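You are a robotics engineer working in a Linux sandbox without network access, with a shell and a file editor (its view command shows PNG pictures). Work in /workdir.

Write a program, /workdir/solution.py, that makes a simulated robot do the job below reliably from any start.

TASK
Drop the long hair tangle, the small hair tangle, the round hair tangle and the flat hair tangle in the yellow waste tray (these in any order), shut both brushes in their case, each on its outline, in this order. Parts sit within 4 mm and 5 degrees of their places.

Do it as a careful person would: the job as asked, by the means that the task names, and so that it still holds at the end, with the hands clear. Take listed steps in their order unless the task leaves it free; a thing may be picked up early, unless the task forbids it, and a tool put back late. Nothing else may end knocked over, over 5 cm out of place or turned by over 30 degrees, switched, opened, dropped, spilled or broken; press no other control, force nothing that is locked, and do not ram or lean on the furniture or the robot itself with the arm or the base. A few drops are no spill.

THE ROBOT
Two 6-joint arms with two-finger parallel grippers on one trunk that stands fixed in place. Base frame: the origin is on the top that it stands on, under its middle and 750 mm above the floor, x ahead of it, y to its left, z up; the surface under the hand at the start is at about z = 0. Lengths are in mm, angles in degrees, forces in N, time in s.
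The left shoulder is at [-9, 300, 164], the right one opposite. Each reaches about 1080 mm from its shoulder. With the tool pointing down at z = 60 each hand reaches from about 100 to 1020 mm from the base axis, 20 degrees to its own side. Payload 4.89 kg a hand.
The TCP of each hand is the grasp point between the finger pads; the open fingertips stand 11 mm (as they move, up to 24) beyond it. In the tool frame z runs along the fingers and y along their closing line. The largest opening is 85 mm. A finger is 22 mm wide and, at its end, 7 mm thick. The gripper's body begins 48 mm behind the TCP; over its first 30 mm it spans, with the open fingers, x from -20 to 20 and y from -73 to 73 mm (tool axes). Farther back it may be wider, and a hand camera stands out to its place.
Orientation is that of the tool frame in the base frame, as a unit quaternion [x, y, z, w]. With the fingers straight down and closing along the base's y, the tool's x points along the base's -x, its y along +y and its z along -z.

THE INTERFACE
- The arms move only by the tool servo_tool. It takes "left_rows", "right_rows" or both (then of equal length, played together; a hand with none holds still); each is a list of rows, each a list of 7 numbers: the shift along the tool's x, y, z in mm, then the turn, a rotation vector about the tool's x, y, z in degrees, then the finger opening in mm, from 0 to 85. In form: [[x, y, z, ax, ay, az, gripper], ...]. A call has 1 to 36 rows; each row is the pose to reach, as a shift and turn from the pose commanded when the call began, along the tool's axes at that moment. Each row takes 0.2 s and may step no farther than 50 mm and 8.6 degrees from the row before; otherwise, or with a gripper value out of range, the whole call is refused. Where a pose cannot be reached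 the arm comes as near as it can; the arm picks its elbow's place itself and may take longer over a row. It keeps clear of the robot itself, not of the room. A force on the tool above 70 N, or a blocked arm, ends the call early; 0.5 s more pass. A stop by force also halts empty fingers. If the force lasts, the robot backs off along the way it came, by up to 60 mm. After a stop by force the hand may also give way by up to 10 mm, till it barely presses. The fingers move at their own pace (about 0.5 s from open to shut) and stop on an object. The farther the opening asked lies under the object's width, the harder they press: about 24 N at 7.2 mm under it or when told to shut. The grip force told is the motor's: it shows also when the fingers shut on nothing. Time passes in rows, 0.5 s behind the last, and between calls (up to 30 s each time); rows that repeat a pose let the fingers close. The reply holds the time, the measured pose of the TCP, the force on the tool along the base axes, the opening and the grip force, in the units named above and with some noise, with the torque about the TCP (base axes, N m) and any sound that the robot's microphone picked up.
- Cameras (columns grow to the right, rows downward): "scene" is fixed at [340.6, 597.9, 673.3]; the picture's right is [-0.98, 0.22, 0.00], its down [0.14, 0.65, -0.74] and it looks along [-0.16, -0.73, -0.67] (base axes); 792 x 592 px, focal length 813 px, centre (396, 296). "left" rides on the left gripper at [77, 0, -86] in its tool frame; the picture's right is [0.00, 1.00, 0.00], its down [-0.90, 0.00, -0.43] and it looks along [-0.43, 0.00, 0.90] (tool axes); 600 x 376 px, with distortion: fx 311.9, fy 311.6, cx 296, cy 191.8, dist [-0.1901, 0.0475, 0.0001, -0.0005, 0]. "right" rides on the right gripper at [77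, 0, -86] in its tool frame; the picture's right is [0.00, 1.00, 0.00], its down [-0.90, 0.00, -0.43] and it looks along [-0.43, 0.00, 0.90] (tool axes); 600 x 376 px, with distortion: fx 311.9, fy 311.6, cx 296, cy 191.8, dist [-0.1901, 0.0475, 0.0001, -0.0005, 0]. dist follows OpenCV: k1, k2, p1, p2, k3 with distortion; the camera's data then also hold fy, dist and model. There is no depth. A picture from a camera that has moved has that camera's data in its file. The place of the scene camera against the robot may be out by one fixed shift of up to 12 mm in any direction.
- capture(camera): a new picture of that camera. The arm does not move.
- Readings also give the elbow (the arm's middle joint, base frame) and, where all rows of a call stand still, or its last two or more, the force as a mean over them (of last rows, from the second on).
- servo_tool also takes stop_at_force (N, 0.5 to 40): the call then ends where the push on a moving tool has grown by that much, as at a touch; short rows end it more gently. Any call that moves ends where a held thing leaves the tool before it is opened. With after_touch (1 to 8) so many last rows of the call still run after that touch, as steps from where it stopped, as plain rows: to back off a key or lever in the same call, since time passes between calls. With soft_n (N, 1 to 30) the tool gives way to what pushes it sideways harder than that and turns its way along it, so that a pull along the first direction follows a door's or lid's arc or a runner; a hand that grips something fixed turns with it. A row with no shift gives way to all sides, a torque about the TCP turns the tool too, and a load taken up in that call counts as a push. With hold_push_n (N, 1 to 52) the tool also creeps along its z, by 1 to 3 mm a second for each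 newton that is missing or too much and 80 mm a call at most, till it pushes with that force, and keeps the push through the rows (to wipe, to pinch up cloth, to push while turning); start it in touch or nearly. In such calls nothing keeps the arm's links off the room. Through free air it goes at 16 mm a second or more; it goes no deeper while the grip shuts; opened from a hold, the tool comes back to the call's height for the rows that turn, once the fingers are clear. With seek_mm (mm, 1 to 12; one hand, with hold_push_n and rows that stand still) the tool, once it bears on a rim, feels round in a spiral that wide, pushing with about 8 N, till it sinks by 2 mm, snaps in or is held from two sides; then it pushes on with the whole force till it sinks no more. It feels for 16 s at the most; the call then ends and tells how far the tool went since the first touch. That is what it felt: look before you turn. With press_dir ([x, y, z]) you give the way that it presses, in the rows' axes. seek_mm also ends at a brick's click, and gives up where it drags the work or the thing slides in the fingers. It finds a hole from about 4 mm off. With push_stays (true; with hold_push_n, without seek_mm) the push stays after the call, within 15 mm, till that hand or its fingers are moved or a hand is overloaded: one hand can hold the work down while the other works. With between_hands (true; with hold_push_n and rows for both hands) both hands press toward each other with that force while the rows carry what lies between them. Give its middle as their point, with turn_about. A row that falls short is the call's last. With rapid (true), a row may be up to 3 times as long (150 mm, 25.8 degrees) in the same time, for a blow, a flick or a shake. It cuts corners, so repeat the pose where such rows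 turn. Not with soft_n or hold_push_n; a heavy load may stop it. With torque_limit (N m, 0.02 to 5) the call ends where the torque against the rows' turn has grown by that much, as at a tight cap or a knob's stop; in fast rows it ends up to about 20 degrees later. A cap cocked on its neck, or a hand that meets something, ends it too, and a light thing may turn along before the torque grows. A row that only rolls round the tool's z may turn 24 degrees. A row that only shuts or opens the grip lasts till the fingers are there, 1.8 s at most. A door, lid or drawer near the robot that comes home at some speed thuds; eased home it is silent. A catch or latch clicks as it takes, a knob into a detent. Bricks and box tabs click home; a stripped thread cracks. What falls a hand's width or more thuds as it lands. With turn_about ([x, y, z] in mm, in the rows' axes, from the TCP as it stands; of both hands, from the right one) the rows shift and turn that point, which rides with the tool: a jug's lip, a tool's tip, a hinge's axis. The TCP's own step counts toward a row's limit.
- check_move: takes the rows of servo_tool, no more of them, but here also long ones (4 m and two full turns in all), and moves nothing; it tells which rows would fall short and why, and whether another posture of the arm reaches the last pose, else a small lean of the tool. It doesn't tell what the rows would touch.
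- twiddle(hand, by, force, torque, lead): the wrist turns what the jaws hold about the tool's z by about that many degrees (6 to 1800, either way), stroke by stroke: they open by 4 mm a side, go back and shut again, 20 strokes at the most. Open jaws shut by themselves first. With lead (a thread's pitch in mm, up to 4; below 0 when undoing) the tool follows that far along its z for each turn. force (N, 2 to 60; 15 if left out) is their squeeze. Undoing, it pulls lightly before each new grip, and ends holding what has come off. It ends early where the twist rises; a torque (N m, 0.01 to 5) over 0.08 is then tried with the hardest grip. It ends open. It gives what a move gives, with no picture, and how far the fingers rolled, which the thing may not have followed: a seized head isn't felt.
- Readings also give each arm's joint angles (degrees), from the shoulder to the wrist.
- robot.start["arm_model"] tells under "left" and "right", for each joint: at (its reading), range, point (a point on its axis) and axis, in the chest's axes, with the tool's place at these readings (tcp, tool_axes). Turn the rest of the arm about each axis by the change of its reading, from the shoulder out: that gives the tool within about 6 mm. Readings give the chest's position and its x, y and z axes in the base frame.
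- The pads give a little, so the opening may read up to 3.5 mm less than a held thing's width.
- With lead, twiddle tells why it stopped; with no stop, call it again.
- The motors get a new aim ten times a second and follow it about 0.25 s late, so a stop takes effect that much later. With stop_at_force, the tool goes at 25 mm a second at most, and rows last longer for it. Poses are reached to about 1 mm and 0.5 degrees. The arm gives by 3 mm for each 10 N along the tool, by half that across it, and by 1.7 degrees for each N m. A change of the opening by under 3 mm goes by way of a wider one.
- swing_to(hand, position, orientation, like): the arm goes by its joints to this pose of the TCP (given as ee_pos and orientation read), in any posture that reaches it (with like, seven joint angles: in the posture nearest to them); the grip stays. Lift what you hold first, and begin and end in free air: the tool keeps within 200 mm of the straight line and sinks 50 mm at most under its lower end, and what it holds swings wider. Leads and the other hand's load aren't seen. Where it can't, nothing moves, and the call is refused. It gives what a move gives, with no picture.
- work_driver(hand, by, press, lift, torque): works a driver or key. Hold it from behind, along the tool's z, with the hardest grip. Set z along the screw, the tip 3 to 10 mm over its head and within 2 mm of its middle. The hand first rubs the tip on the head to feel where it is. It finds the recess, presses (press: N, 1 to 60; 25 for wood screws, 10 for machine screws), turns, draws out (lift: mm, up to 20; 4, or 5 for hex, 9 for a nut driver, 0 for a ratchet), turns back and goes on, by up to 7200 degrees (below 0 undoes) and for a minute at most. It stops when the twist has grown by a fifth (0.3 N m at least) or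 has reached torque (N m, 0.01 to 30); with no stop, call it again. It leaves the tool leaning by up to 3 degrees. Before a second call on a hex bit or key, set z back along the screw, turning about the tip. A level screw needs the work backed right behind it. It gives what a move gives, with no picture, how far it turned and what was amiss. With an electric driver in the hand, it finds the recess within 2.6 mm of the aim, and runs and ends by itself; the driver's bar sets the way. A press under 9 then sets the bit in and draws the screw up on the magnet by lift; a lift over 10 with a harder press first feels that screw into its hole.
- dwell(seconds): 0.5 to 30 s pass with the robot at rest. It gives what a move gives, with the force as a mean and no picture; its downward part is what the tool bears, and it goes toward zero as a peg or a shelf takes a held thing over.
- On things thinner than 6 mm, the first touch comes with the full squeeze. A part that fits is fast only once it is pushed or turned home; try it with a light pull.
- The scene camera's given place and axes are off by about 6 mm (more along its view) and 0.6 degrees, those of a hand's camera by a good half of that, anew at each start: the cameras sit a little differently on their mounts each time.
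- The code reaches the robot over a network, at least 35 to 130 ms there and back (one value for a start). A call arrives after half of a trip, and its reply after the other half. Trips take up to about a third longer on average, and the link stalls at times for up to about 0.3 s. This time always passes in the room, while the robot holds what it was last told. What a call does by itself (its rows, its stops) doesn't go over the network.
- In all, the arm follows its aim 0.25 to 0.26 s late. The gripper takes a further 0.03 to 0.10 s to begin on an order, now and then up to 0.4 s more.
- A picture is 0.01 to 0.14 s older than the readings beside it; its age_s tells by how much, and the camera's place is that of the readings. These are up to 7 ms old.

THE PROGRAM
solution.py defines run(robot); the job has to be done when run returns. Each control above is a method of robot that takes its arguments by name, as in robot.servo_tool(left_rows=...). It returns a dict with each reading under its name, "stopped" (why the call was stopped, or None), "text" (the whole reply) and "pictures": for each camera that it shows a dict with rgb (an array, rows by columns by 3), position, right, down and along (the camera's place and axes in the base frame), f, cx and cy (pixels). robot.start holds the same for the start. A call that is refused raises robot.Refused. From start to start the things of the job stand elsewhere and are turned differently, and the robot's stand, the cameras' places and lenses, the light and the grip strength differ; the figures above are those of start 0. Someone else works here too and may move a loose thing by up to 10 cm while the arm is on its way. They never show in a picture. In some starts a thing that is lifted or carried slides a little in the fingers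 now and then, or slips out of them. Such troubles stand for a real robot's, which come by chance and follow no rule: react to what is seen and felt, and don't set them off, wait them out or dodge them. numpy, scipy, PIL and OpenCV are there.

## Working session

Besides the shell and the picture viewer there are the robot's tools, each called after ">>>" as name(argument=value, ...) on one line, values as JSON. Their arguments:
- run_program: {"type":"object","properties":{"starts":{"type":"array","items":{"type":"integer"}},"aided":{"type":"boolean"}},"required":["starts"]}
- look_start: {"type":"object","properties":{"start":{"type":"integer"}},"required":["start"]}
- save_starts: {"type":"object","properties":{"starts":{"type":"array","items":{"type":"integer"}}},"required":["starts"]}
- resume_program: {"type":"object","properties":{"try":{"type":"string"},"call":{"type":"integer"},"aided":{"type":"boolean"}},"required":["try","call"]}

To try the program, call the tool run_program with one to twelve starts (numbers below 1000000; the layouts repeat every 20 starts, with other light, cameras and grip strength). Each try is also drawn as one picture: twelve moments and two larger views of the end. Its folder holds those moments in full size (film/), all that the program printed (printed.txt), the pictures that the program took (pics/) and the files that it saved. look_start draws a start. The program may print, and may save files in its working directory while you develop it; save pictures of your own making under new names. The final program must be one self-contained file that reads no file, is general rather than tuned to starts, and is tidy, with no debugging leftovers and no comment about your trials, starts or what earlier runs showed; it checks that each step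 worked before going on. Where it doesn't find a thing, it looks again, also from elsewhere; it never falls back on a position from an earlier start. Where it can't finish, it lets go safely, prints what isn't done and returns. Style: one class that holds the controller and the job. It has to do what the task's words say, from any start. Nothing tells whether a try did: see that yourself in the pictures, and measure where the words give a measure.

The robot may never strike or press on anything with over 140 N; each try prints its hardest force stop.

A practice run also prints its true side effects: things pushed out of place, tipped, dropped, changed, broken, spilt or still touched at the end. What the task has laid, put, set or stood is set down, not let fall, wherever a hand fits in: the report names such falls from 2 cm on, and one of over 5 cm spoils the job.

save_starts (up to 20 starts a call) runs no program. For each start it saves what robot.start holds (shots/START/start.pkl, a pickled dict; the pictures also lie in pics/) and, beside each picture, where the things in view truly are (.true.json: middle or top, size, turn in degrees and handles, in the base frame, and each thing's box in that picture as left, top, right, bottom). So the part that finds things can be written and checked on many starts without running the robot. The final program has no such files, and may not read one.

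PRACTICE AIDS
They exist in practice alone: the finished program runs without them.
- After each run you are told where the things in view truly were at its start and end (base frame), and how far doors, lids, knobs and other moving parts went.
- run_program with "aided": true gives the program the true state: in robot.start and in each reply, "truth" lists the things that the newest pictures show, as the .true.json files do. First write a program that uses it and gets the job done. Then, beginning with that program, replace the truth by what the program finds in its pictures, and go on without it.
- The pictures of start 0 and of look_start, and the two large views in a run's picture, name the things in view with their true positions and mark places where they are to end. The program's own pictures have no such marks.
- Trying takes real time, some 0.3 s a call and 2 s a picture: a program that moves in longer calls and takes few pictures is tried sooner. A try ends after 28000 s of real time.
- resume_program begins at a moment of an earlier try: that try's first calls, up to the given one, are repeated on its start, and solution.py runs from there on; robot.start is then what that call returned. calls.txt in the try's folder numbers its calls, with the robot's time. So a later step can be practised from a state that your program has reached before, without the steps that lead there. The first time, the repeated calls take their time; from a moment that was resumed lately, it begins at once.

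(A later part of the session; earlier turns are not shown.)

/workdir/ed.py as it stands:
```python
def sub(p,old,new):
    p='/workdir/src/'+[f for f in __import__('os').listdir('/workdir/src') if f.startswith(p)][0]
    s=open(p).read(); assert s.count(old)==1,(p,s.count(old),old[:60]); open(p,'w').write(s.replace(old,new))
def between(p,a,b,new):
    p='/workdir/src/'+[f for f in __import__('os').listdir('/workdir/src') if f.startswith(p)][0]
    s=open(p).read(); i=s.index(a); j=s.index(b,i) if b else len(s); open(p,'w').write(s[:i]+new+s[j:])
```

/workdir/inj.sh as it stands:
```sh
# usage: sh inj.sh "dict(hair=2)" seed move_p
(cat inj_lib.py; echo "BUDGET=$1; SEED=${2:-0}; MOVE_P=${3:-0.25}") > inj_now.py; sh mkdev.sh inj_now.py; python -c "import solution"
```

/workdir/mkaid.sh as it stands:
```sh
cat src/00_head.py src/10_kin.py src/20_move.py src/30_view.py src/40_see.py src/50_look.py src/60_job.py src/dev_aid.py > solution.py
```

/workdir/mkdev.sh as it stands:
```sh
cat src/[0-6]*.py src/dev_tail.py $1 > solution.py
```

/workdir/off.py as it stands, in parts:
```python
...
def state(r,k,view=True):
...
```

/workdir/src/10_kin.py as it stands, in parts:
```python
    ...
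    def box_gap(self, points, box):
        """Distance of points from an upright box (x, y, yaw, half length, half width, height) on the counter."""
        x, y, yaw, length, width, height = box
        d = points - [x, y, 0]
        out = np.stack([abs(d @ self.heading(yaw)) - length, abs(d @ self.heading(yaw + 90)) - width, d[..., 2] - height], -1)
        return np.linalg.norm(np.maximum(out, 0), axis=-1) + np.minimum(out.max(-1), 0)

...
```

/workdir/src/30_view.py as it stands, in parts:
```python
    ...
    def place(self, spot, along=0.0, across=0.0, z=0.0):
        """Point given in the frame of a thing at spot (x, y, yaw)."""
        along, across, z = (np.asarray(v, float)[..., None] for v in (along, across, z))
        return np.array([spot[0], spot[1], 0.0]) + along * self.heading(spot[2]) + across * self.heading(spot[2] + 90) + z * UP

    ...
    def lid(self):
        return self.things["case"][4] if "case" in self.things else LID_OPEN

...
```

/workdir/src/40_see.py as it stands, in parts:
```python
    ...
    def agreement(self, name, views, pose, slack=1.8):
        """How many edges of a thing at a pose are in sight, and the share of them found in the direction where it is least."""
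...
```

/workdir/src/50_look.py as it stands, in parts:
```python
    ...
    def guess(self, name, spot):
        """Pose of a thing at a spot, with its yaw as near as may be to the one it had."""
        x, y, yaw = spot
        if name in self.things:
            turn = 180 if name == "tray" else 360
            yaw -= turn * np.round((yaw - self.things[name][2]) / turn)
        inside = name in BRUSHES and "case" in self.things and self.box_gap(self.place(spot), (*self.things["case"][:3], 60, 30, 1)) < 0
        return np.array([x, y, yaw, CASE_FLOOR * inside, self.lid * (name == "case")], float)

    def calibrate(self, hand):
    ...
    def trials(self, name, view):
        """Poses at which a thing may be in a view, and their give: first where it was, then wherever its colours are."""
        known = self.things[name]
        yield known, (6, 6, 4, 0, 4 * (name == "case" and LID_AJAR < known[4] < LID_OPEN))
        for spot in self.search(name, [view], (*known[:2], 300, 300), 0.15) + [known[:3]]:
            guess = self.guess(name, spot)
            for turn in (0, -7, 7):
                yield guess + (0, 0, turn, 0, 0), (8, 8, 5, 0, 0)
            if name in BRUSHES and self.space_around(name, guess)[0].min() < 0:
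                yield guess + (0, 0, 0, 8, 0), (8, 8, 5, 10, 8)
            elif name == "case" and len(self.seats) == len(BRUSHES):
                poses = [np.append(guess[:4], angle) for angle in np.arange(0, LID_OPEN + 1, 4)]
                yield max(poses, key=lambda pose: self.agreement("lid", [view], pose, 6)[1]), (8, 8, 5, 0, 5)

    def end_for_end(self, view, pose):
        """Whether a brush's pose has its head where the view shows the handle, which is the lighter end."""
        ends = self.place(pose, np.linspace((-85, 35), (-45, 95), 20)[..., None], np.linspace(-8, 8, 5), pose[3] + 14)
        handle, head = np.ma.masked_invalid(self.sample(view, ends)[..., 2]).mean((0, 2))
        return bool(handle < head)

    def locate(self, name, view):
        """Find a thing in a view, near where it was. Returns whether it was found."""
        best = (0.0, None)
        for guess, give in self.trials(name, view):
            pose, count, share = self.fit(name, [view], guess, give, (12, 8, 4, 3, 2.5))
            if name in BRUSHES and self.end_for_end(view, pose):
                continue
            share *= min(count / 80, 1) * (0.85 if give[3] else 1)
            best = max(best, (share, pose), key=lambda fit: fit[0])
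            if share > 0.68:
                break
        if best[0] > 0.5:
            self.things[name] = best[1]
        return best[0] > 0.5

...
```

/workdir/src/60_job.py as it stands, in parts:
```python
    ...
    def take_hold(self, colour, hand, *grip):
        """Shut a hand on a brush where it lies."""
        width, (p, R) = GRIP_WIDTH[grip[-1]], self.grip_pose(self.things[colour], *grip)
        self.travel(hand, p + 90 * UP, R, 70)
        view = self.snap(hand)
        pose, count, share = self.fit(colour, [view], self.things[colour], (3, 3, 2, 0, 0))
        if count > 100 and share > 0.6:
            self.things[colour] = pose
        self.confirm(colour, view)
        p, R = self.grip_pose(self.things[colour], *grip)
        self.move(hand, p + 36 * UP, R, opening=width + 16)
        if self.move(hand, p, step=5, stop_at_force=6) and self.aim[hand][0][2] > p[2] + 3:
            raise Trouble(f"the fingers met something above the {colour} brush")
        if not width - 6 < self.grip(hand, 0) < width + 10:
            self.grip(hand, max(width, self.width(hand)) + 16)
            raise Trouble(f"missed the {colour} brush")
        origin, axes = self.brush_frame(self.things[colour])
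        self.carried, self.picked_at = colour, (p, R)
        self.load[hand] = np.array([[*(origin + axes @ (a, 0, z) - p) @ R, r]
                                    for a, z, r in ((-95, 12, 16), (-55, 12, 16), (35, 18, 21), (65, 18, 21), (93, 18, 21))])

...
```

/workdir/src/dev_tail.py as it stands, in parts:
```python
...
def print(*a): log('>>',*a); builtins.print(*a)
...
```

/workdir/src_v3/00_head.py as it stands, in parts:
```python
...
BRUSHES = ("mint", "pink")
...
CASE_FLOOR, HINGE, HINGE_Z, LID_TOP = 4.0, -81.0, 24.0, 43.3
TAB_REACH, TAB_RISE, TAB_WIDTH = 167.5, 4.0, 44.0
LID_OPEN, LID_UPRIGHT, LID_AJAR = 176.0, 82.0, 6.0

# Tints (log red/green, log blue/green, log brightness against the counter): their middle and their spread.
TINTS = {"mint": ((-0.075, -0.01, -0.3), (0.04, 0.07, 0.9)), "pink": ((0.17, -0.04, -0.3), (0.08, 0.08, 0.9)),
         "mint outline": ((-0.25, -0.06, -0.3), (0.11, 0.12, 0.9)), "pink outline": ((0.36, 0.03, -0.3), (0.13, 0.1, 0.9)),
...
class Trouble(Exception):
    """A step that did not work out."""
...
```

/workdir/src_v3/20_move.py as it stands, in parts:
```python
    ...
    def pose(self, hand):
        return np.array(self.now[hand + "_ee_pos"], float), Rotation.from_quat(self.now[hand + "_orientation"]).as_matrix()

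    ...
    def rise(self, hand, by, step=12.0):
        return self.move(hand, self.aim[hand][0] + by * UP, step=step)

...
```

```bash
cd /workdir && python - <<'E'
from ed import *
sub('50','''        inside = name in BRUSHES and "case" in self.things and self.box_gap(self.place(spot), (*self.things["case"][:3], 60, 30, 1)) < 0
        return np.array([x, y, yaw, CASE_FLOOR * inside, self.lid * (name == "case")], float)
''','''        z = 0.0
        if name in BRUSHES and "case" in self.things:
            inside = self.box_gap(self.place(spot, np.linspace(-95, 95, 11)), (*self.things["case"][:3], 76, 115, 1)) < 0
            z = CASE_FLOOR if inside.all() else ASTRIDE * inside.any()
        return np.array([x, y, yaw, z, self.lid * (name == "case")], float)
''')
sub('50','''                yield guess + (0, 0, 0, 8, 0), (8, 8, 5, 10, 8)''','''                yield np.append(guess[:3], (12, 0)), (8, 8, 5, 10, 8)''')
sub('50','''            if name in BRUSHES and self.end_for_end(view, pose):''','''            if name in BRUSHES and (abs(pose[4]) > 20 or self.end_for_end(view, pose)):''')
sub('50','if share > 0.68:','if share > 0.78:')
sub('00','''LID_OPEN, LID_UPRIGHT''','''# How high a brush lies that has dropped across the case's wall.
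ASTRIDE = 17.0
LID_OPEN, LID_UPRIGHT''')
sub('60','''            raise Trouble(f"the fingers met something above the {colour} brush")
''','''            # Only a brush that lies across the case's wall is gripped from the top of that wall.
            if self.things[colour][3] < CASE_FLOOR + 3:
                raise Trouble(f"the fingers met something above the {colour} brush")
            self.rise(hand, 2)
''')
s=open('src/00_head.py').read()
s=s.replace('''# How high a brush lies that has dropped across the case's wall.
ASTRIDE = 17.0
LID_OPEN, LID_UPRIGHT, LID_AJAR = 176.0, 82.0, 6.0
''','''LID_OPEN, LID_UPRIGHT, LID_AJAR = 176.0, 82.0, 6.0
# How high a brush lies that has dropped across the case's wall.
ASTRIDE = 17.0
''')
open('src/00_head.py','w').write(s)
E
python - <<'E'
from off import *
import time
for r,k,n in (('035_start60008',41,'mint'),('035_start60008',47,'mint'),('034_start60016',33,'mint'),('034_start60001',33,'mint'),('034_start60016',41,'mint'),('035_start60012',53,'case'),('035_start60012',58,'case')):
    b,v=state(r,k); b.things[n]=b.guess(n,b.things[n][:3]); t=time.time(); print(b.locate(n,v),b.things[n],b.agreement(n,[v],b.things[n]),round(time.time()-t,1))
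E
```

```text
True [ 376.43 -238.09    1.51    4.      0.  ] (139, np.float64(0.6076938929982925)) 4.2
True [ 376.4  -238.19    1.34    4.      0.  ] (139, np.float64(0.6076938929982925)) 3.8
True [ 357.56 -225.56   13.35   17.      0.  ] (139, np.float64(0.5564883765265672)) 3.2
True [ 439.87 -223.04   25.8    17.      0.  ] (139, np.float64(0.6025040416157065)) 4.2
True [ 380.07 -206.24    3.97   17.96   -5.66] (139, np.float64(0.7246449935651229)) 3.9
True [ 412.77 -223.81  -65.49    0.    177.75] (506, np.float64(0.9663200275690659)) 3.3
True [ 412.21 -223.91  -65.56    0.    177.57] (493, np.float64(0.9866617504609718)) 3.2
```

```bash
cd /workdir && python - <<'E'
from ed import *
sub('50','''            inside = self.box_gap(self.place(spot, np.linspace(-95, 95, 11)), (*self.things["case"][:3], 76, 115, 1)) < 0
            z = CASE_FLOOR if inside.all() else ASTRIDE * inside.any()
''','''            gaps = self.box_gap(self.place(spot, np.linspace(-85, 85, 11)), (*self.things["case"][:3], 79, 118, 100))
            z = CASE_FLOOR if gaps.max() < -18 else ASTRIDE * (gaps.min() < 0)
''')
sub('30','''return self.things["case"][4] if "case"''','''return min(self.things["case"][4], LID_OPEN) if "case"''')
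E
python - <<'E'
from off import *
import time
for r,k,n in (('035_start60008',41,'mint'),('035_start60008',47,'mint')):
    b,v=state(r,k); b.things[n]=b.guess(n,b.things[n][:3]); t=time.time(); print(b.locate(n,v),b.things[n],b.agreement(n,[v],b.things[n]),round(time.time()-t,1))
E
sh inj.sh "dict(brush=2,lid=1,hair=1)" 2 0
```

```text
True [ 378.13 -237.7     1.33   17.      0.  ] (139, np.float64(0.5912133462218034)) 4.1
True [ 378.25 -237.65    1.23   17.      0.  ] (139, np.float64(0.58150606327213)) 4.1
```

>>> run_program(starts=[60008,60011,60004,60017,60019])

```text
start 60008: the program ran to its end; ended at 645 s after 241 calls; force stops 0; side effects: none; picture: runs/036_start60008/film.png
truly, at the start (base frame, mm): long hair tangle middle [407.0, -449.0, 32.0]; waste tray top [349.0, -621.0, 4.0], turned -90.0 degrees; small hair tangle middle [450.0, -455.0, 32.0]; round hair tangle middle [345.0, -329.0, 32.0]; flat hair tangle middle [306.0, -337.0, 32.0]; brush case middle [355.0, -185.0, 12.0], turned -79.0 degrees; mint hairbrush middle [266.0, -341.0, 14.0], turned 8.0 degrees; pink hairbrush middle [362.0, -454.0, 14.0], turned 0.0 degrees; brush case lid middle [324.0, -24.0, 15.0], turned to 176.0 degrees (shut 0.0, open 176.0); yellow waste tray middle [349.0, -621.0, 18.0], turned -90.0 degrees; old toothbrush middle [260.0, 165.0, 8.0], turned -10.0 degrees; lilac hairbrush middle [306.0, 310.0, 14.0], turned 3.0 degrees
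truly, at the end (base frame, mm): long hair tangle middle [382.0, -597.0, 9.0]; waste tray top [349.0, -621.0, 4.0], turned -90.0 degrees; small hair tangle middle [310.0, -614.0, 8.0]; round hair tangle middle [331.0, -649.0, 9.0]; flat hair tangle middle [383.0, -642.0, 8.0]; brush case middle [355.0, -185.0, 12.0], turned -79.0 degrees; mint hairbrush middle [349.0, -152.0, 19.0], turned 11.0 degrees; pink hairbrush middle [377.0, -284.0, 15.0], turned 10.0 degrees; yellow waste tray middle [349.0, -621.0, 18.0], turned -90.0 degrees; plastic cup middle [405.0, 400.0, 50.0], turned -90.0 degrees; lilac hairbrush middle [306.0, 310.0, 14.0], turned 3.0 degrees; sponge middle [250.0, 400.0, 16.0]; brush-cleaning rake middle [251.0, 230.0, 7.0], turned 10.0 degrees
truly, parts that move: brush case lid turns from 0 (shut) to 176 (open) degrees: 176 at the start, 176 to 176 on the way, 176 at the end; hair dryer switch slides from 0 (shut) to 24 (open) mm: -0 at the start, -0 to -0 on the way, -0 at the end
INJ hair dropped at [ 481. -398.  202.]
Setback: injected: held thing left.
INJ pink dropped at 0.84 [ 364. -265.   75.]
Setback: injected: held thing left.
Setback: found no way to slide the pink brush clear.
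Setback: found no way to slide the pink brush clear.
Setback: found no way to slide the pink brush clear.
Setback: found no way to slide the pink brush clear.
Giving up: too many setbacks.
Not done: the pink brush is not on its outline; the case is not shut.
seats [array([ 0.8, -0.7,  0.1])]

start 60011: the program ran to its end; ended at 670 s after 269 calls; force stops 0; side effects: none; picture: runs/036_start60011/film.png
truly, at the start (base frame, mm): long hair tangle middle [460.0, -567.0, 32.0]; waste tray top [452.0, -696.0, 4.0], turned -88.0 degrees; small hair tangle middle [503.0, -570.0, 32.0]; round hair tangle middle [369.0, -424.0, 32.0]; flat hair tangle middle [330.0, -429.0, 32.0]; brush case middle [327.0, -188.0, 12.0], turned -147.0 degrees; mint hairbrush middle [289.0, -429.0, 14.0], turned 3.0 degrees; pink hairbrush middle [416.0, -574.0, 14.0], turned 3.0 degrees; brush case lid middle [463.0, -98.0, 15.0], turned to 176.0 degrees (shut 0.0, open 176.0); old toothbrush middle [260.0, 65.0, 8.0], turned -10.0 degrees; brush-cleaning rake middle [251.0, 130.0, 7.0], turned 10.0 degrees; lilac hairbrush middle [306.0, 210.0, 14.0], turned 3.0 degrees; plastic cup middle [405.0, 300.0, 50.0], turned -90.0 degrees
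truly, at the end (base frame, mm): long hair tangle middle [485.0, -669.0, 9.0]; waste tray top [452.0, -696.0, 4.0], turned -88.0 degrees; small hair tangle middle [419.0, -718.0, 8.0]; round hair tangle middle [485.0, -720.0, 9.0]; flat hair tangle middle [417.0, -675.0, 8.0]; brush case middle [325.0, -192.0, 12.0], turned -145.0 degrees; mint hairbrush middle [355.0, -174.0, 19.0], turned -56.0 degrees; plastic cup middle [405.0, 300.0, 50.0], turned -90.0 degrees; yellow waste tray middle [452.0, -696.0, 18.0], turned -88.0 degrees; hair dryer switch middle [438.0, 446.0, 44.0], slid to -0.0 (shut 0.0, open 24.0); spray bottle middle [440.0, 545.0, 135.0], turned 0.0 degrees; hair dryer middle [467.0, 412.0, 35.0], turned -90.0 degrees; lilac hairbrush middle [306.0, 210.0, 14.0], turned 3.0 degrees; sponge middle [250.0, 300.0, 16.0]
truly, parts that move: brush case lid turns from 0 (shut) to 176 (open) degrees: 176 at the start, -0 to 176 on the way, -0 at the end; hair dryer switch slides from 0 (shut) to 24 (open) mm: -0 at the start, -0 to -0 on the way, -0 at the end
INJ hair dropped at [ 477. -586.  202.]
INJ pink dropped at 0.55 [ 394. -575.   74.]
Setback: injected: held thing left.
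INJ mint dropped at 0.73 [ 343. -230.   77.]
Setback: injected: held thing left.
INJ lid left at 124
The job is done.
seats [array([ 0.2, -0.8,  0.6]), array([-0.3,  1.9,  0.3])]

start 60004: the program ran to its end; ended at 379 s after 122 calls; force stops 0; side effects: none; picture: runs/036_start60004/film.png
truly, at the start (base frame, mm): long hair tangle middle [293.0, -539.0, 32.0]; waste tray top [353.0, -745.0, 4.0], turned -91.0 degrees; small hair tangle middle [335.0, -544.0, 32.0]; round hair tangle middle [337.0, -407.0, 32.0]; flat hair tangle middle [299.0, -397.0, 32.0]; brush case middle [366.0, -176.0, 12.0], turned -75.0 degrees; mint hairbrush middle [262.0, -381.0, 14.0], turned -20.0 degrees; pink hairbrush middle [248.0, -544.0, 14.0], turned 0.0 degrees; brush case lid middle [325.0, -17.0, 16.0], turned to 175.4 degrees (shut 0.0, open 176.0); yellow waste tray middle [353.0, -745.0, 18.0], turned -91.0 degrees; lilac hairbrush middle [256.0, 210.0, 14.0], turned 3.0 degrees; brush-cleaning rake middle [201.0, 130.0, 7.0], turned 10.0 degrees; plastic cup middle [355.0, 300.0, 50.0], turned -90.0 degrees
truly, at the end (base frame, mm): long hair tangle middle [293.0, -539.0, 32.0]; waste tray top [353.0, -745.0, 4.0], turned -91.0 degrees; small hair tangle middle [335.0, -544.0, 32.0]; round hair tangle middle [352.0, -644.0, 8.0]; flat hair tangle middle [358.0, -398.0, 32.0]; brush case middle [366.0, -176.0, 12.0], turned -75.0 degrees; mint hairbrush middle [318.0, -390.0, 14.0], turned -9.0 degrees; pink hairbrush middle [248.0, -544.0, 14.0], turned 0.0 degrees; yellow waste tray middle [353.0, -745.0, 18.0], turned -91.0 degrees; plastic cup middle [355.0, 300.0, 50.0], turned -90.0 degrees; hair dryer switch middle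 [388.0, 446.0, 44.0], slid to -0.0 (shut 0.0, open 24.0); spray bottle middle [390.0, 545.0, 135.0], turned 0.0 degrees; hair dryer middle [417.0, 412.0, 35.0], turned -90.0 degrees; lilac hairbrush middle [256.0, 210.0, 14.0], turned 3.0 degrees; sponge middle [200.0, 300.0, 16.0]
truly, parts that move: brush case lid turns from 0 (shut) to 176 (open) degrees: 175.4 at the start, 175.4 to 175.4 on the way, 175.4 at the end; hair dryer switch slides from 0 (shut) to 24 (open) mm: -0 at the start, -0 to -0 on the way, -0 at the end; top right table drawer slides from 0 (shut) to 344 (open) mm: 0 at the start, 0 to 0 on the way, 0 at the end
INJ mint dropped at 0.48 [ 311. -394.   74.]
Setback: injected: held thing left.
Setback: the left hand was stopped on its way: fell short.
INJ hair dropped at [ 369. -590.  202.]
Setback: injected: held thing left.
Setback: the left hand was stopped on its way: fell short.
Setback: the left hand was stopped on its way: fell short.
Giving up: too many setbacks.
Not done: 4 of the tangles were not seen to land in the tray; the mint brush is not on its outline; the pink brush is not on its outline; the case is not shut.
seats []

start 60017: the program ran to its end; ended at 616 s after 239 calls; force stops 0; side effects: none; picture: runs/036_start60017/film.png
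truly, at the start (base frame, mm): long hair tangle middle [405.0, -569.0, 32.0]; waste tray top [361.0, -701.0, 4.0], turned -103.0 degrees; small hair tangle middle [446.0, -580.0, 32.0]; round hair tangle middle [339.0, -482.0, 32.0]; flat hair tangle middle [299.0, -484.0, 32.0]; brush case middle [398.0, -296.0, 12.0], turned -110.0 degrees; mint hairbrush middle [259.0, -481.0, 14.0], turned -1.0 degrees; pink hairbrush middle [360.0, -568.0, 14.0], turned -7.0 degrees; brush case lid middle [455.0, -143.0, 15.0], turned to 176.0 degrees (shut 0.0, open 176.0); yellow waste tray middle [361.0, -701.0, 18.0], turned -103.0 degrees; old toothbrush middle [260.0, 65.0, 8.0], turned -10.0 degrees; brush-cleaning rake middle [251.0, 130.0, 7.0], turned 10.0 degrees
truly, at the end (base frame, mm): long hair tangle middle [398.0, -685.0, 9.0]; waste tray top [361.0, -701.0, 4.0], turned -103.0 degrees; small hair tangle middle [335.0, -676.0, 8.0]; round hair tangle middle [329.0, -698.0, 12.0]; flat hair tangle middle [389.0, -731.0, 8.0]; brush case middle [398.0, -296.0, 12.0], turned -110.0 degrees; mint hairbrush middle [412.0, -264.0, 19.0], turned -20.0 degrees; pink hairbrush middle [378.0, -409.0, 14.0], turned -29.0 degrees; yellow waste tray middle [361.0, -701.0, 18.0], turned -103.0 degrees; plastic cup middle [405.0, 300.0, 50.0], turned -90.0 degrees; hair dryer switch middle [438.0, 446.0, 44.0], slid to -0.0 (shut 0.0, open 24.0); spray bottle middle [440.0, 545.0, 135.0], turned 0.0 degrees; hair dryer middle [467.0, 412.0, 35.0], turned -90.0 degrees; lilac hairbrush middle [306.0, 210.0, 14.0], turned 3.0 degrees; sponge middle [250.0, 300.0, 16.0]; hair dryer plug middle [278.0, 525.0, 41.0], turned -90.0 degrees
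truly, parts that move: brush case lid turns from 0 (shut) to 176 (open) degrees: 176 at the start, 176 to 176 on the way, 176 at the end; hair dryer switch slides from 0 (shut) to 24 (open) mm: -0 at the start, -0 to -0 on the way, -0 at the end
INJ hair dropped at [ 487. -497.  202.]
Setback: injected: held thing left.
INJ pink dropped at 0.68 [ 369. -398.   75.]
Setback: injected: held thing left.
Setback: found no way to slide the pink brush clear.
Setback: found no way to slide the pink brush clear.
Setback: found no way to slide the pink brush clear.
Setback: found no way to slide the pink brush clear.
Giving up: too many setbacks.
Not done: the pink brush is not on its outline; the case is not shut.
seats [array([ 0.1,  0.6, -0. ])]

start 60019: the program ran to its end; ended at 658 s after 292 calls; force stops 0; side effects: none; picture: runs/036_start60019/film.png
truly, at the start (base frame, mm): long hair tangle middle [443.0, -337.0, 32.0]; waste tray top [416.0, -509.0, 4.0], turned -115.0 degrees; small hair tangle middle [485.0, -345.0, 32.0]; round hair tangle middle [522.0, -257.0, 32.0]; flat hair tangle middle [482.0, -257.0, 32.0]; brush case middle [356.0, -63.0, 12.0], turned -113.0 degrees; mint hairbrush middle [442.0, -251.0, 14.0], turned -5.0 degrees; pink hairbrush middle [398.0, -339.0, 14.0], turned -3.0 degrees; brush case lid middle [421.0, 87.0, 15.0], turned to 176.0 degrees (shut 0.0, open 176.0); yellow waste tray middle [416.0, -509.0, 18.0], turned -115.0 degrees
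truly, at the end (base frame, mm): long hair tangle middle [453.0, -503.0, 10.0]; waste tray top [416.0, -509.0, 4.0], turned -115.0 degrees; small hair tangle middle [406.0, -484.0, 8.0]; round hair tangle middle [441.0, -549.0, 9.0]; flat hair tangle middle [388.0, -511.0, 8.0]; brush case middle [357.0, -71.0, 12.0], turned -112.0 degrees; mint hairbrush middle [371.0, -40.0, 19.0], turned -22.0 degrees; pink hairbrush middle [343.0, -105.0, 19.0], turned -22.0 degrees; plastic cup middle [405.0, 500.0, 50.0], turned -90.0 degrees; lilac hairbrush middle [306.0, 410.0, 14.0], turned 3.0 degrees; yellow waste tray middle [416.0, -509.0, 18.0], turned -115.0 degrees; brush-cleaning rake middle [251.0, 330.0, 7.0], turned 10.0 degrees; old toothbrush middle [260.0, 265.0, 8.0], turned -10.0 degrees
truly, parts that move: brush case lid turns from 0 (shut) to 176 (open) degrees: 176 at the start, -0 to 176 on the way, -0 at the end
INJ hair dropped at [ 462. -296.  202.]
INJ mint dropped at 0.57 [ 337. -215.   74.]
Setback: injected: held thing left.
INJ pink dropped at 0.97 [343. -96.  76.]
Setback: injected: held thing left.
INJ lid left at 128
Setback: the lid is not where it was.
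Setback: the lid is not where it was.
The job is done.
seats [array([ 1.6, -0.4,  0.5]), array([0.9, 0.3, 0.1])]
```

```bash
cd /workdir; ls; wc -l src/*.py; cat mkfinal.sh mkdev.sh lg.sh; ls runs 2>/dev/null | tail
```

```text
chk.py
chk2.py
col.py
crop.py
dbg.py
dry.py
dry2.py
ds.py
ed.py
exp.py
feas.py
geo.py
inj.sh
inj_lib.py
inj_now.py
jumps.py
lg.sh
lib0.py
log.txt
low.sh
meta.pkl
mkaid.sh
mkdev.sh
mkexp.sh
mkfinal.sh
mont.py
off.py
pics
runs
shots
solution.py
solution_aided.py
src
src_aided
src_v2
src_v3
start0
t.py
t1.py
t10.py
t11.py
t12.py
t2.py
t3.py
t4.py
t5.py
t6.py
t7.py
t8.py
t9.py
tfp.py
thead.py
thead2.py
tneg.py
tr.py
troute.py
v
vb.py
   59 src/00_head.py
  149 src/10_kin.py
  174 src/20_move.py
  160 src/30_view.py
  215 src/40_see.py
  119 src/50_look.py
  513 src/60_job.py
    4 src/90_tail.py
   46 src/dev_tail.py
 1439 total
cat src/[0-9]*.py > solution.py
cat src/[0-6]*.py src/dev_tail.py $1 > solution.py
# usage: sh lg.sh run 'from-regex' 'to-regex' [grep -v regex]
sed 's/np.float64//g; s/array//g; s/np.int64//g; s/(\(-\?[0-9]*\.[0-9][0-9]\?\)[0-9]*)/\1/g; s/  */ /g; s/the force on the tool changed by as much.*as the tool got/TOUCH/' runs/$1*/log.txt | grep -v '^ *\[' | sed -n "/$2/,/$3/p" | grep -Ev "${4:-zzzz}" | cut -c1-190
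035_start60003
035_start60008
035_start60012
035_start60013
035_start60016
036_start60004
036_start60008
036_start60011
036_start60017
036_start60019
```

```bash
cd /workdir; cat src/00_head.py src/10_kin.py src/20_move.py
```

```text
"""Pluck the hair tangles off two brushes into the waste tray, then shut the brushes in their case."""
import contextlib
import itertools

import cv2
import numpy as np
from scipy import ndimage
from scipy.optimize import least_squares
from scipy.spatial.transform import Rotation

HANDS = ("left", "right")
UP = np.array([0.0, 0.0, 1.0])

# The arm (mm): side offset of the wrist, upper arm, forearm, wrist link, wrist centre to TCP.
OFFSET, UPPER, FORE, WRIST, TOOL = 134.0, 425.0, 392.0, 100.0, 242.0
# Balls (x, y, z, radius) around the robot's mast: its foot, the plate on that, and the leaning pole.
MAST = np.array([(0, 0, 15, 50), (0, 0, 60, 40)] + [(x, 0, 92, 30) for x in (-95, -55, -15, 25)]
                + [(x, y, 92, 11) for x in (42, 57) for y in (-19, -6, 6, 19)]
                + [(-10 - 0.207 * h, 0, 94 + h, 22) for h in range(20, 900, 30)], float)
# Where the parts of an arm begin in its list of balls, the two balls round its camera, and how many there are without a load.
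UPPER_ARM, FOREARM, WRIST_LINK, GRIPPER, FINGERS, CAMERA, BALLS = 6, 18, 27, 37, 51, [39, 40], 57
# From the counter's front edge to the wall, and the height that an empty hand travels above (mm).
COUNTER_DEPTH, CRUISE = 400.0, 65.0

# A brush (mm, along it from its middle, head ahead): where it is gripped, and its heights.
BRUSHES = ("mint", "pink")
NECK, HANDLE_TOP, BRISTLE_TOP = -13.0, 13.5, 28.7
GRIP_WIDTH = {NECK: 19.0, -82.0: 35.0, 62.0: 42.0}
HANDLE = np.array([(-111.5, 4), (-110, 8.5), (-106.5, 12.7), (-102, 15.3), (-95, 17), (-82, 17.7), (-70, 16.9), (-55, 14.9), (-30.5, 10.6)])
HEAD = np.array([(0, 9.4), (8, 12), (16, 15.7), (22, 17.3), (90, 17.5)])
BAND, HOLE = (-30.5, 0.0), -96.7
OUTLINE = np.array([(-112, 0.5), (-111, 3.6), (-108, 7.1), (-102, 10.9), (-94, 13.9), (-84, 16.1), (-75, 17.2), (-66, 17.5), (-57, 17.2),
                    (-48, 16.1), (-38, 13.9), (-30, 10.9), (-25, 8.6), (10.5, 8.6), (11.3, 13), (13.4, 16.1), (16.5, 18.2), (20.5, 19),
                    (102, 19), (106, 18.2), (109.1, 16.1), (111.2, 13), (112, 9)])
# A tangle trails strands that stay caught in the bristles until it has been drawn this far.
TANGLES, DRAW = 4, 150.0

# The case (mm, from its middle toward the latch side): outlines, hinge, and the tab on the lid.
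OUTLINE_SIDE = {"mint": -35.0, "pink": 35.0}
CASE_FLOOR, HINGE, HINGE_Z, LID_TOP = 4.0, -81.0, 24.0, 43.3
TAB_REACH, TAB_RISE, TAB_WIDTH = 167.5, 4.0, 44.0
LID_OPEN, LID_UPRIGHT, LID_AJAR = 176.0, 82.0, 6.0
# How high a brush lies that has dropped across the case's wall.
ASTRIDE = 17.0

# Tints (log red/green, log blue/green, log brightness against the counter): their middle and their spread.
TINTS = {"mint": ((-0.075, -0.01, -0.3), (0.04, 0.07, 0.9)), "pink": ((0.17, -0.04, -0.3), (0.08, 0.08, 0.9)),
         "mint outline": ((-0.25, -0.06, -0.3), (0.11, 0.12, 0.9)), "pink outline": ((0.36, 0.03, -0.3), (0.13, 0.1, 0.9)),
         "navy": ((-0.1, 0.2, -1.2), (0.1, 0.12, 1.2)), "yellow": ((0.22, -0.75, -0.6), (0.2, 0.35, 1.3)),
         "dark": ((0.1, -0.1, -1.4), (0.6, 0.6, 1.0))}


class Trouble(Exception):
    """A step that did not work out."""


class BrushJob:
    """Controller for the two arms, and the job that they do."""

    def __init__(self, robot):
        self.robot = robot
        self.now = dict(robot.start)
        chest = np.array(robot.start["chest position"], float)
        model = robot.start["arm_model"]
        self.base = {h: chest + model[h]["point"][0] for h in HANDS}
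        self.limits = {h: np.radians(np.delete(np.array(model[h]["range"], float), 2, axis=0)) for h in HANDS}
        self.aim = {h: self.pose(h) for h in HANDS}
        self.doubt = {h: 0.5 for h in HANDS}
        self.opening = {h: min(85.0, self.now[h + "_grip_width"]) for h in HANDS}
        self.load = {h: None for h in HANDS}
        # Poses (x, y, yaw, z, tilt) of the loose things, the case's tilt being its lid's; and those of brushes in the case.
        self.things, self.seats = {}, {}
        self.wall, self.busy = 590.0, 250.0
        self.carried, self.picked_at = None, None
        self.pinching = self.clicked = self.shut = False
        self.binned = self.setbacks = 0
        self.pinched_at, self.doubted = [], []
        self.rest = {"left": (np.array([400.0, 300, 420]), self.attitude(0)), "right": (np.array([250.0, -760, 330]), self.attitude(45))}
        self.mount, self.mount_error, self.white = {}, {hand: np.zeros(6) for hand in HANDS}, {}
        for hand in HANDS:
            picture, (p, R) = robot.start["pictures"][hand], self.pose(hand)
            axes = np.array([picture["right"], picture["down"], picture["along"]], float) @ R
            self.mount[hand] = (picture["position"] - p) @ R, axes, self.lens(picture), np.array(picture["rgb"].shape[1::-1])
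        self.rng = np.random.default_rng(0)

    # ------------------------------------------------------------------ geometry

    @staticmethod
    def heading(angle):
        """Level unit vector at this angle (degrees) from the base's x."""
        a = np.radians(angle)
        return np.stack([np.cos(a), np.sin(a), np.zeros_like(a)], -1)

    @staticmethod
    def wrap(angle):
        return (angle + 180.0) % 360.0 - 180.0

    @classmethod
    def attitude(cls, yaw, lean=0.0, toward=0.0):
        """Tool axes: fingers down, camera opposite to the heading yaw, then leant to point toward a heading."""
        yaw, lean, toward = np.broadcast_arrays(*(np.asarray(v, float) for v in (yaw, lean, toward)))
        down = np.stack([-cls.heading(yaw), cls.heading(yaw + 90), -UP * np.ones(yaw.shape + (1,))], -1)
        turn = cls.heading(toward - 90) * np.radians(lean)[..., None]
        return Rotation.from_rotvec(turn.reshape(-1, 3)).as_matrix().reshape(down.shape) @ down

    @staticmethod
    def tip(opening):
        """How far the fingertips stand beyond the TCP at this opening."""
        return np.interp(opening, [0, 12, 30, 40, 50, 60, 70, 85], [23.8, 24.1, 23.5, 22.5, 20.9, 18.8, 16.2, 11.0])

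    def joints(self, hand, p, R):
        """Joint angles (radians) for tool poses in the working posture, and how far (degrees) they are from a limit."""
        side = 1.0 if hand == "right" else -1.0
        t = R[..., 2]
        w = p - TOOL * t - self.base[hand]
        rho = np.hypot(w[..., 0], w[..., 1])
        psi = np.arctan2(w[..., 1], w[..., 0]) - side * np.arcsin(np.minimum(OFFSET / rho, 1))
        e, n = self.heading(np.degrees(psi)), self.heading(np.degrees(psi) + 90)
        q5 = np.arccos(np.clip(side * (t * n).sum(-1), -1, 1))
        beta = np.arctan2(-(t * e).sum(-1), -t[..., 2])
        link = e * np.cos(beta)[..., None] - UP * np.sin(beta)[..., None]
        r, z = (w * e).sum(-1) - WRIST * np.cos(beta), w[..., 2] + WRIST * np.sin(beta)
        q3 = np.arccos(np.clip((r * r + z * z - UPPER ** 2 - FORE ** 2) / (2 * UPPER * FORE), -1, 1))
        q1 = np.arctan2(r, z) - np.arctan2(FORE * np.sin(q3), UPPER + FORE * np.cos(q3))
        q6 = np.arctan2(side * (np.cross(-link, R[..., 0]) * t).sum(-1), -(link * R[..., 0]).sum(-1))
        q = np.stack([side * psi, q1, q3, q1 + q3 - beta, q5, q6], -1)
        low, high = self.limits[hand].T + np.radians([[0, 0, 14, 0, 188, 0], [0, 0, 0, 0, -8, 0]])
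        slack = np.degrees(np.minimum(q - low, high - q).min(-1))
        return q, np.minimum(slack, (rho - OFFSET - 25) / 3)

    def linkage(self, hand, q):
        """Elbow, wrist joint, wrist centre, side axis, wrist link and tool pose for joint angles."""
        side = 1.0 if hand == "right" else -1.0
        psi = np.degrees(side * q[..., 0])
        e, n = self.heading(psi), side * self.heading(psi + 90)
        q1, q3, q4, q5, q6 = (q[..., k, None] for k in range(1, 6))
        beta = q1 + q3 - q4
        elbow = self.base[hand] + UPPER * (e * np.sin(q1) + UP * np.cos(q1))
        wrist = elbow + FORE * (e * np.sin(q1 + q3) + UP * np.cos(q1 + q3))
        link = e * np.cos(beta) - UP * np.sin(beta)
        t = n * np.cos(q5) - (UP * np.cos(beta) + e * np.sin(beta)) * np.sin(q5)
        x = -link * np.cos(q6) - side * np.cross(t, link) * np.sin(q6)
        centre = wrist + OFFSET * n + WRIST * link
        return elbow, wrist, centre, n, link, centre + TOOL * t, np.stack([x, np.cross(t, x), t], -1)

    def hand_balls(self, opening):
        """Balls (x, y, z, radius in the tool frame) around the gripper and its camera; the last six are the fingers."""
        half, tip = opening / 2, self.tip(opening)
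        balls = [(0, 0, -150, 41), (0, 0, -118, 41), (80, 0, -98, 23), (50, 0, -114, 13), (-46, 0, -88, 22),
                 (-46, 0, -112, 22), (0, 18, -76, 27), (0, -18, -76, 27)]
        for s in (1, -1):
            balls += [(0, s * (42 + 0.2 * half), -60 - 0.5 * half, 20), (0, s * (24 + 0.8 * half), tip - 62, 20),
                      (0, s * (half + 14), tip - 46, 18)]
        for s in (1, -1):
            balls += [(0, s * (half + 4), tip - 24, 13), (5, s * (half + 3), tip - 7, 7), (-5, s * (half + 3), tip - 7, 7)]
        return np.array(balls, float)

    def body(self, hand, q, opening=None, berth=1.0):
        """Centres and radii of balls around the whole arm, from the foot to the fingers and what they carry.

        With berth, the links' balls take in the distance that the robot keeps from itself. Several openings give the hand at each.
        """
        elbow, wrist, centre, n, link, p, R = self.linkage(hand, q)
        foot = self.base[hand] + 0 * n
        bars = [(foot - 135 * UP, foot + 10 * UP, 3, 68, 26), (foot + 70 * n, foot + 158 * n, 3, 62, 26),
                (foot + 138 * n + (elbow - foot) / 8, elbow + 138 * n, 8, 51, 26), (elbow + 15 * n, elbow + 150 * n, 4, 60, 12),
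                (elbow + 7 * n + (wrist - elbow) / 9, wrist + 7 * n, 9, 42, 12), (wrist - 15 * n, wrist + 95 * n, 4, 43, 4),
                (centre - 118 * link, centre - 40 * link, 3, 43, 4), (centre - 20 * R[..., 2], centre + 58 * R[..., 2], 3, 43, 0)]
        balls = np.vstack([self.hand_balls(each) for each in np.unique(self.opening[hand] if opening is None else opening)])
        if self.load[hand] is not None:
            balls = np.vstack([balls, self.load[hand]])
        centres = [a + (b - a) * k for a, b, count, *_ in bars for k in np.linspace(0, 1, count)]
        centres = np.concatenate([np.stack(centres, -2), p[..., None, :] + balls[:, :3] @ np.swapaxes(R, -1, -2)], -2)
        return centres, np.concatenate([[r + berth * more for _, _, count, r, more in bars for _ in range(count)], balls[:, 3]])

    @staticmethod
    def gap(a, ra, b, rb):
        """Least distance between two sets of balls."""
        d2 = (a * a).sum(-1)[..., :, None] + (b * b).sum(-1)[..., None, :] - 2 * a @ np.swapaxes(b, -1, -2)
        return (np.sqrt(np.maximum(d2, 0)) - ra[:, None] - rb).min((-1, -2))

    def box_gap(self, points, box):
        """Distance of points from an upright box (x, y, yaw, half length, half width, height) on the counter."""
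        x, y, yaw, length, width, height = box
        d = points - [x, y, 0]
        out = np.stack([abs(d @ self.heading(yaw)) - length, abs(d @ self.heading(yaw + 90)) - width, d[..., 2] - height], -1)
        return np.linalg.norm(np.maximum(out, 0), axis=-1) + np.minimum(out.max(-1), 0)

    def clearance(self, hand, q, opening=None, touch=(), other=True):
        """Room (mm) left around an arm at these joint angles; its fingers and load may meet the things in touch."""
        c, r = self.body(hand, q, opening)
        gaps = [self.gap(c[..., WRIST_LINK:, :], r[WRIST_LINK:], c[..., :UPPER_ARM + 6, :], r[:UPPER_ARM + 6]) - 5,
                self.gap(c[..., GRIPPER:, :], r[GRIPPER:], c[..., FOREARM:WRIST_LINK + 1, :], r[FOREARM:WRIST_LINK + 1]) + 20,
                self.gap(c[..., FOREARM:, :], r[FOREARM:], MAST[:, :3], MAST[:, 3]),
                (self.wall - c[..., 0] - r).min(-1)]
        if other:
            mate = HANDS[hand == "left"]
            gaps.append(self.gap(c, r, *(self.body(mate, self.angles(mate)) if other is True else other)))
        for name, box in self.obstacles():
            part = slice(FOREARM, FINGERS if name in touch else None)
            gaps.append((self.box_gap(c[..., part, :], box) - r[part]).min(-1))
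        return np.min(gaps, axis=0)

    def room(self, hand, p, R, **how):
        """Clearance at tool poses; negative where they are out of reach."""
        q, slack = self.joints(hand, np.asarray(p, float), R)
        return np.minimum(self.clearance(hand, q, **how), 4 * slack - 4)

    # ------------------------------------------------------------------ moving

    def pose(self, hand):
        return np.array(self.now[hand + "_ee_pos"], float), Rotation.from_quat(self.now[hand + "_orientation"]).as_matrix()

    def angles(self, hand):
        return self.joints(hand, *self.aim[hand])[0]

    def width(self, hand):
        return self.now[hand + "_grip_width"]

    def call(self, control, **arguments):
        try:
            reply = getattr(self.robot, control)(**arguments)
        except self.robot.Refused as refusal:
            raise Trouble(f"{control} was refused: {refusal}") from refusal
        self.now.update(reply)
        self.clicked = self.clicked or "click" in str(reply.get("heard"))
        return reply

    def play(self, hand, poses, openings=None, **options):
        """Run one hand through poses, a row each. Returns why it was stopped, or None."""
        poses = list(poses)
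        openings = [self.opening[hand]] * len(poses) if openings is None else list(openings)
        while poses:
            p0, R0 = self.aim[hand]
            rows = []
            for (p, R), opening in zip(poses[:36], openings):
                turn = Rotation.from_matrix(R0.T @ R).as_rotvec(degrees=True)
                if rows and np.linalg.norm(turn) > 120:
                    break
                rows.append([float(v) for v in (*(R0.T @ (p - p0)), *turn, np.clip(opening, 0, 85))])
            reply = self.call("servo_tool", **{hand + "_rows": rows}, **options)
            self.opening[hand] = rows[-1][6]
            goal, (p, R) = poses[len(rows) - 1], self.pose(hand)
            miss = np.linalg.norm(goal[0] - p)
            if reply["stopped"] or "hold_push_n" in options or miss > 8:
                self.aim[hand], self.doubt[hand] = (p, R), 1.0
                return reply["stopped"] or (None if "hold_push_n" in options else "fell short")
            # The commanded pose is not told, so after a stop it is learnt again from moves in free air.
            free = np.linalg.norm(self.now[hand + "_wrist_force"]) < 2.5 and np.abs(rows[-1][:6]).max() > 1
            gain = self.doubt[hand] / (self.doubt[hand] + 1) if free else 0.0
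            self.doubt[hand] *= 1 - gain
            self.aim[hand] = self.between(goal, (p, R), gain)
            poses, openings = poses[len(rows):], openings[len(rows):]
        return None

    @staticmethod
    def between(a, b, k):
        turn = Rotation.from_matrix(a[1].T @ b[1]).as_rotvec()
        return a[0] + (b[0] - a[0]) * k, a[1] @ Rotation.from_rotvec(turn * k).as_matrix()

    def line(self, a, b, step, turn=6.0):
        angle = np.degrees(Rotation.from_matrix(a[1].T @ b[1]).magnitude())
        count = int(max(1, np.ceil(np.linalg.norm(b[0] - a[0]) / step), np.ceil(angle / turn)))
        return [self.between(a, b, k / count) for k in range(1, count + 1)]

    def move(self, hand, p, R=None, step=15.0, opening=None, **options):
        """Go in a straight line, step mm a row."""
        goal = np.asarray(p, float), self.aim[hand][1] if R is None else R
        poses = self.line(self.aim[hand], goal, step) + [goal]
        return self.play(hand, poses, None if opening is None else [opening] * len(poses), **options)

    def rise(self, hand, by, step=12.0):
        return self.move(hand, self.aim[hand][0] + by * UP, step=step)

    def grip(self, hand, opening):
        """Open or shut the fingers in place, and return the width that they stop at."""
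        self.play(hand, [self.aim[hand]] * 2, [opening] * 2)
        return self.width(hand)

    def leg(self, hand, qa, qb, straight):
        """Joint angles along the way between two postures, with the tool going straight or as the joints take it."""
        k = np.linspace(0, 1, int(np.degrees(np.abs(qb - qa).max()) / 1.5) + 8)[:, None]
        q = qa + (qb - qa) * k
        p, R = self.linkage(hand, q)[5:]
        return self.joints(hand, p[0] + (p[-1] - p[0]) * k, R)[0] if straight else q

    def grow_trees(self, hand, ends, clear):
        """Postures that link two ends by clear legs, found by growing a random tree from each; or None."""
        trees = [[(q, None)] for q in ends]

        def extend(tree, target):
            near = int(np.argmin([np.linalg.norm((q - target) * [3, 3, 2, 1, 1, 0.6]) for q, _ in tree]))
            way = self.leg(hand, tree[near][0], target, False)
            count = int(np.append(clear(way), False).argmin())
            if count > 2:
                tree.append((way[-1 if count == len(way) else count * 3 // 4], near))
            return count > 2, count == len(way)

        def branch(tree):
            nodes = [tree[-1]]
            while nodes[-1][1] is not None:
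                nodes.append(tree[nodes[-1][1]])
            return [q for q, _ in nodes]

        for n in range(1200):
            own, other = trees[n % 2], trees[1 - n % 2]
            spread = np.array([0.3, 0.2, 0.25, 0.4, 0.4, 0.6]) * (1 + n / 800)
            target = ends[0] + (ends[1] - ends[0]) * self.rng.uniform(0, 1, 6) + self.rng.normal(0, spread)
            if extend(own, target)[0] and extend(other, own[-1][0])[1]:
                return branch(trees[0])[::-1] + branch(trees[1])[1:]
        return None

    def route(self, hand, p, R, opening, margin=22.0):
        """Legs of a clear way to a pose: direct, over the top, or round what is in between.

        Away from its ends, the way also leads above all that may have been moved on the counter; only a brush is carried low.
        """
        def height(q):
            c, r = self.body(hand, q, opening)
            return (c[..., 2] - r)[..., FOREARM:].min(-1)

        ends = np.array([self.angles(hand), self.joints(hand, p, R)[0]])
        end_places, end_axes = self.linkage(hand, ends)[5:]
        end_room, end_height = self.room(hand, end_places, end_axes, opening=opening), height(ends)
        cruise = CRUISE if self.load[hand] is None else 0.0

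        def clear(q):
            at, axes = self.linkage(hand, q)[5:]
            far = np.linalg.norm(at[:, None] - end_places, axis=-1)
            roomy = self.room(hand, at, axes, opening=opening) >= np.minimum(margin, (end_room - 3 + 0.08 * far).min(1))
            high = height(q) >= np.minimum(cruise, (end_height - 6 + 0.1 * far).min(1))
            smooth = np.abs(np.diff(q, axis=0, prepend=q[:1])).max(1) < 0.25
            return roomy & high & smooth & (np.abs(self.joints(hand, at, axes)[0] - q).max(1) < 0.01)

        def link(postures):
            """Legs through these postures, leaving out those that a short cut saves."""
            for k, straight in itertools.product(range(len(postures) - 1, 0, -1), (True, False)):
                way = self.leg(hand, postures[0], postures[k], straight)
                if clear(way).all():
                    rest = link(postures[k:]) if k < len(postures) - 1 else []
                    return None if rest is None else [way] + rest
            return None

        for by in (25, 60, 110, 170):
            raised = np.column_stack([end_places[:, :2], np.full(2, end_places[:, 2].max() + by)])
            legs = link([ends[0], *self.joints(hand, raised, end_axes)[0], ends[1]])
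            if legs:
                return legs
        postures = self.grow_trees(hand, ends, clear) if end_room.min() > -10 else None
        legs = postures and link(postures)
        if not legs:
            raise Trouble(f"no clear way for the {hand} hand")
        return legs

    def travel(self, hand, p, R, opening=None, step=36.0, make_way=True, keep_off=30.0):
        """Go to a pose through free air by a clear way; the other arm makes way if need be."""
        p = np.asarray(p, float)
        opening = self.opening[hand] if opening is None else opening
        openings, mate = (opening, self.opening[hand]), HANDS[hand == "left"]
        if make_way and self.gap(*self.body(hand, self.joints(hand, p, R)[0]), *self.body(mate, self.angles(mate))) < keep_off:
            self.park(mate, False)
        try:
            legs = self.route(hand, p, R, openings)
        except Trouble:
            if not make_way:
                raise
            self.park(mate, False)
            legs = self.route(hand, p, R, openings)
        poses = []
        for q in legs:
            at, axes = self.linkage(hand, q)[5:]
            turns = np.degrees(Rotation.from_matrix(np.swapaxes(axes[:-1], 1, 2) @ axes[1:]).magnitude())
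            cost = np.max([np.linalg.norm(np.diff(at, axis=0), axis=1) / step, turns / (step / 5.2),
                           np.degrees(np.abs(np.diff(q, axis=0)).max(1)) / 9], axis=0)
            cost = np.concatenate([[0], np.cumsum(cost + 1e-6)])
            marks = np.concatenate([[0.4], np.arange(1.2, cost[-1] - 0.5, 1.0), [cost[-1] - 0.3, cost[-1]]])
            q = np.stack([np.interp(np.sort(marks), cost, column) for column in q.T], -1)
            poses += zip(*self.linkage(hand, q)[5:])
        stopped = self.play(hand, poses + [(p, R)], [opening] * (len(poses) + 1))
        if stopped:
            raise Trouble(f"the {hand} hand was stopped on its way: {stopped}")
```

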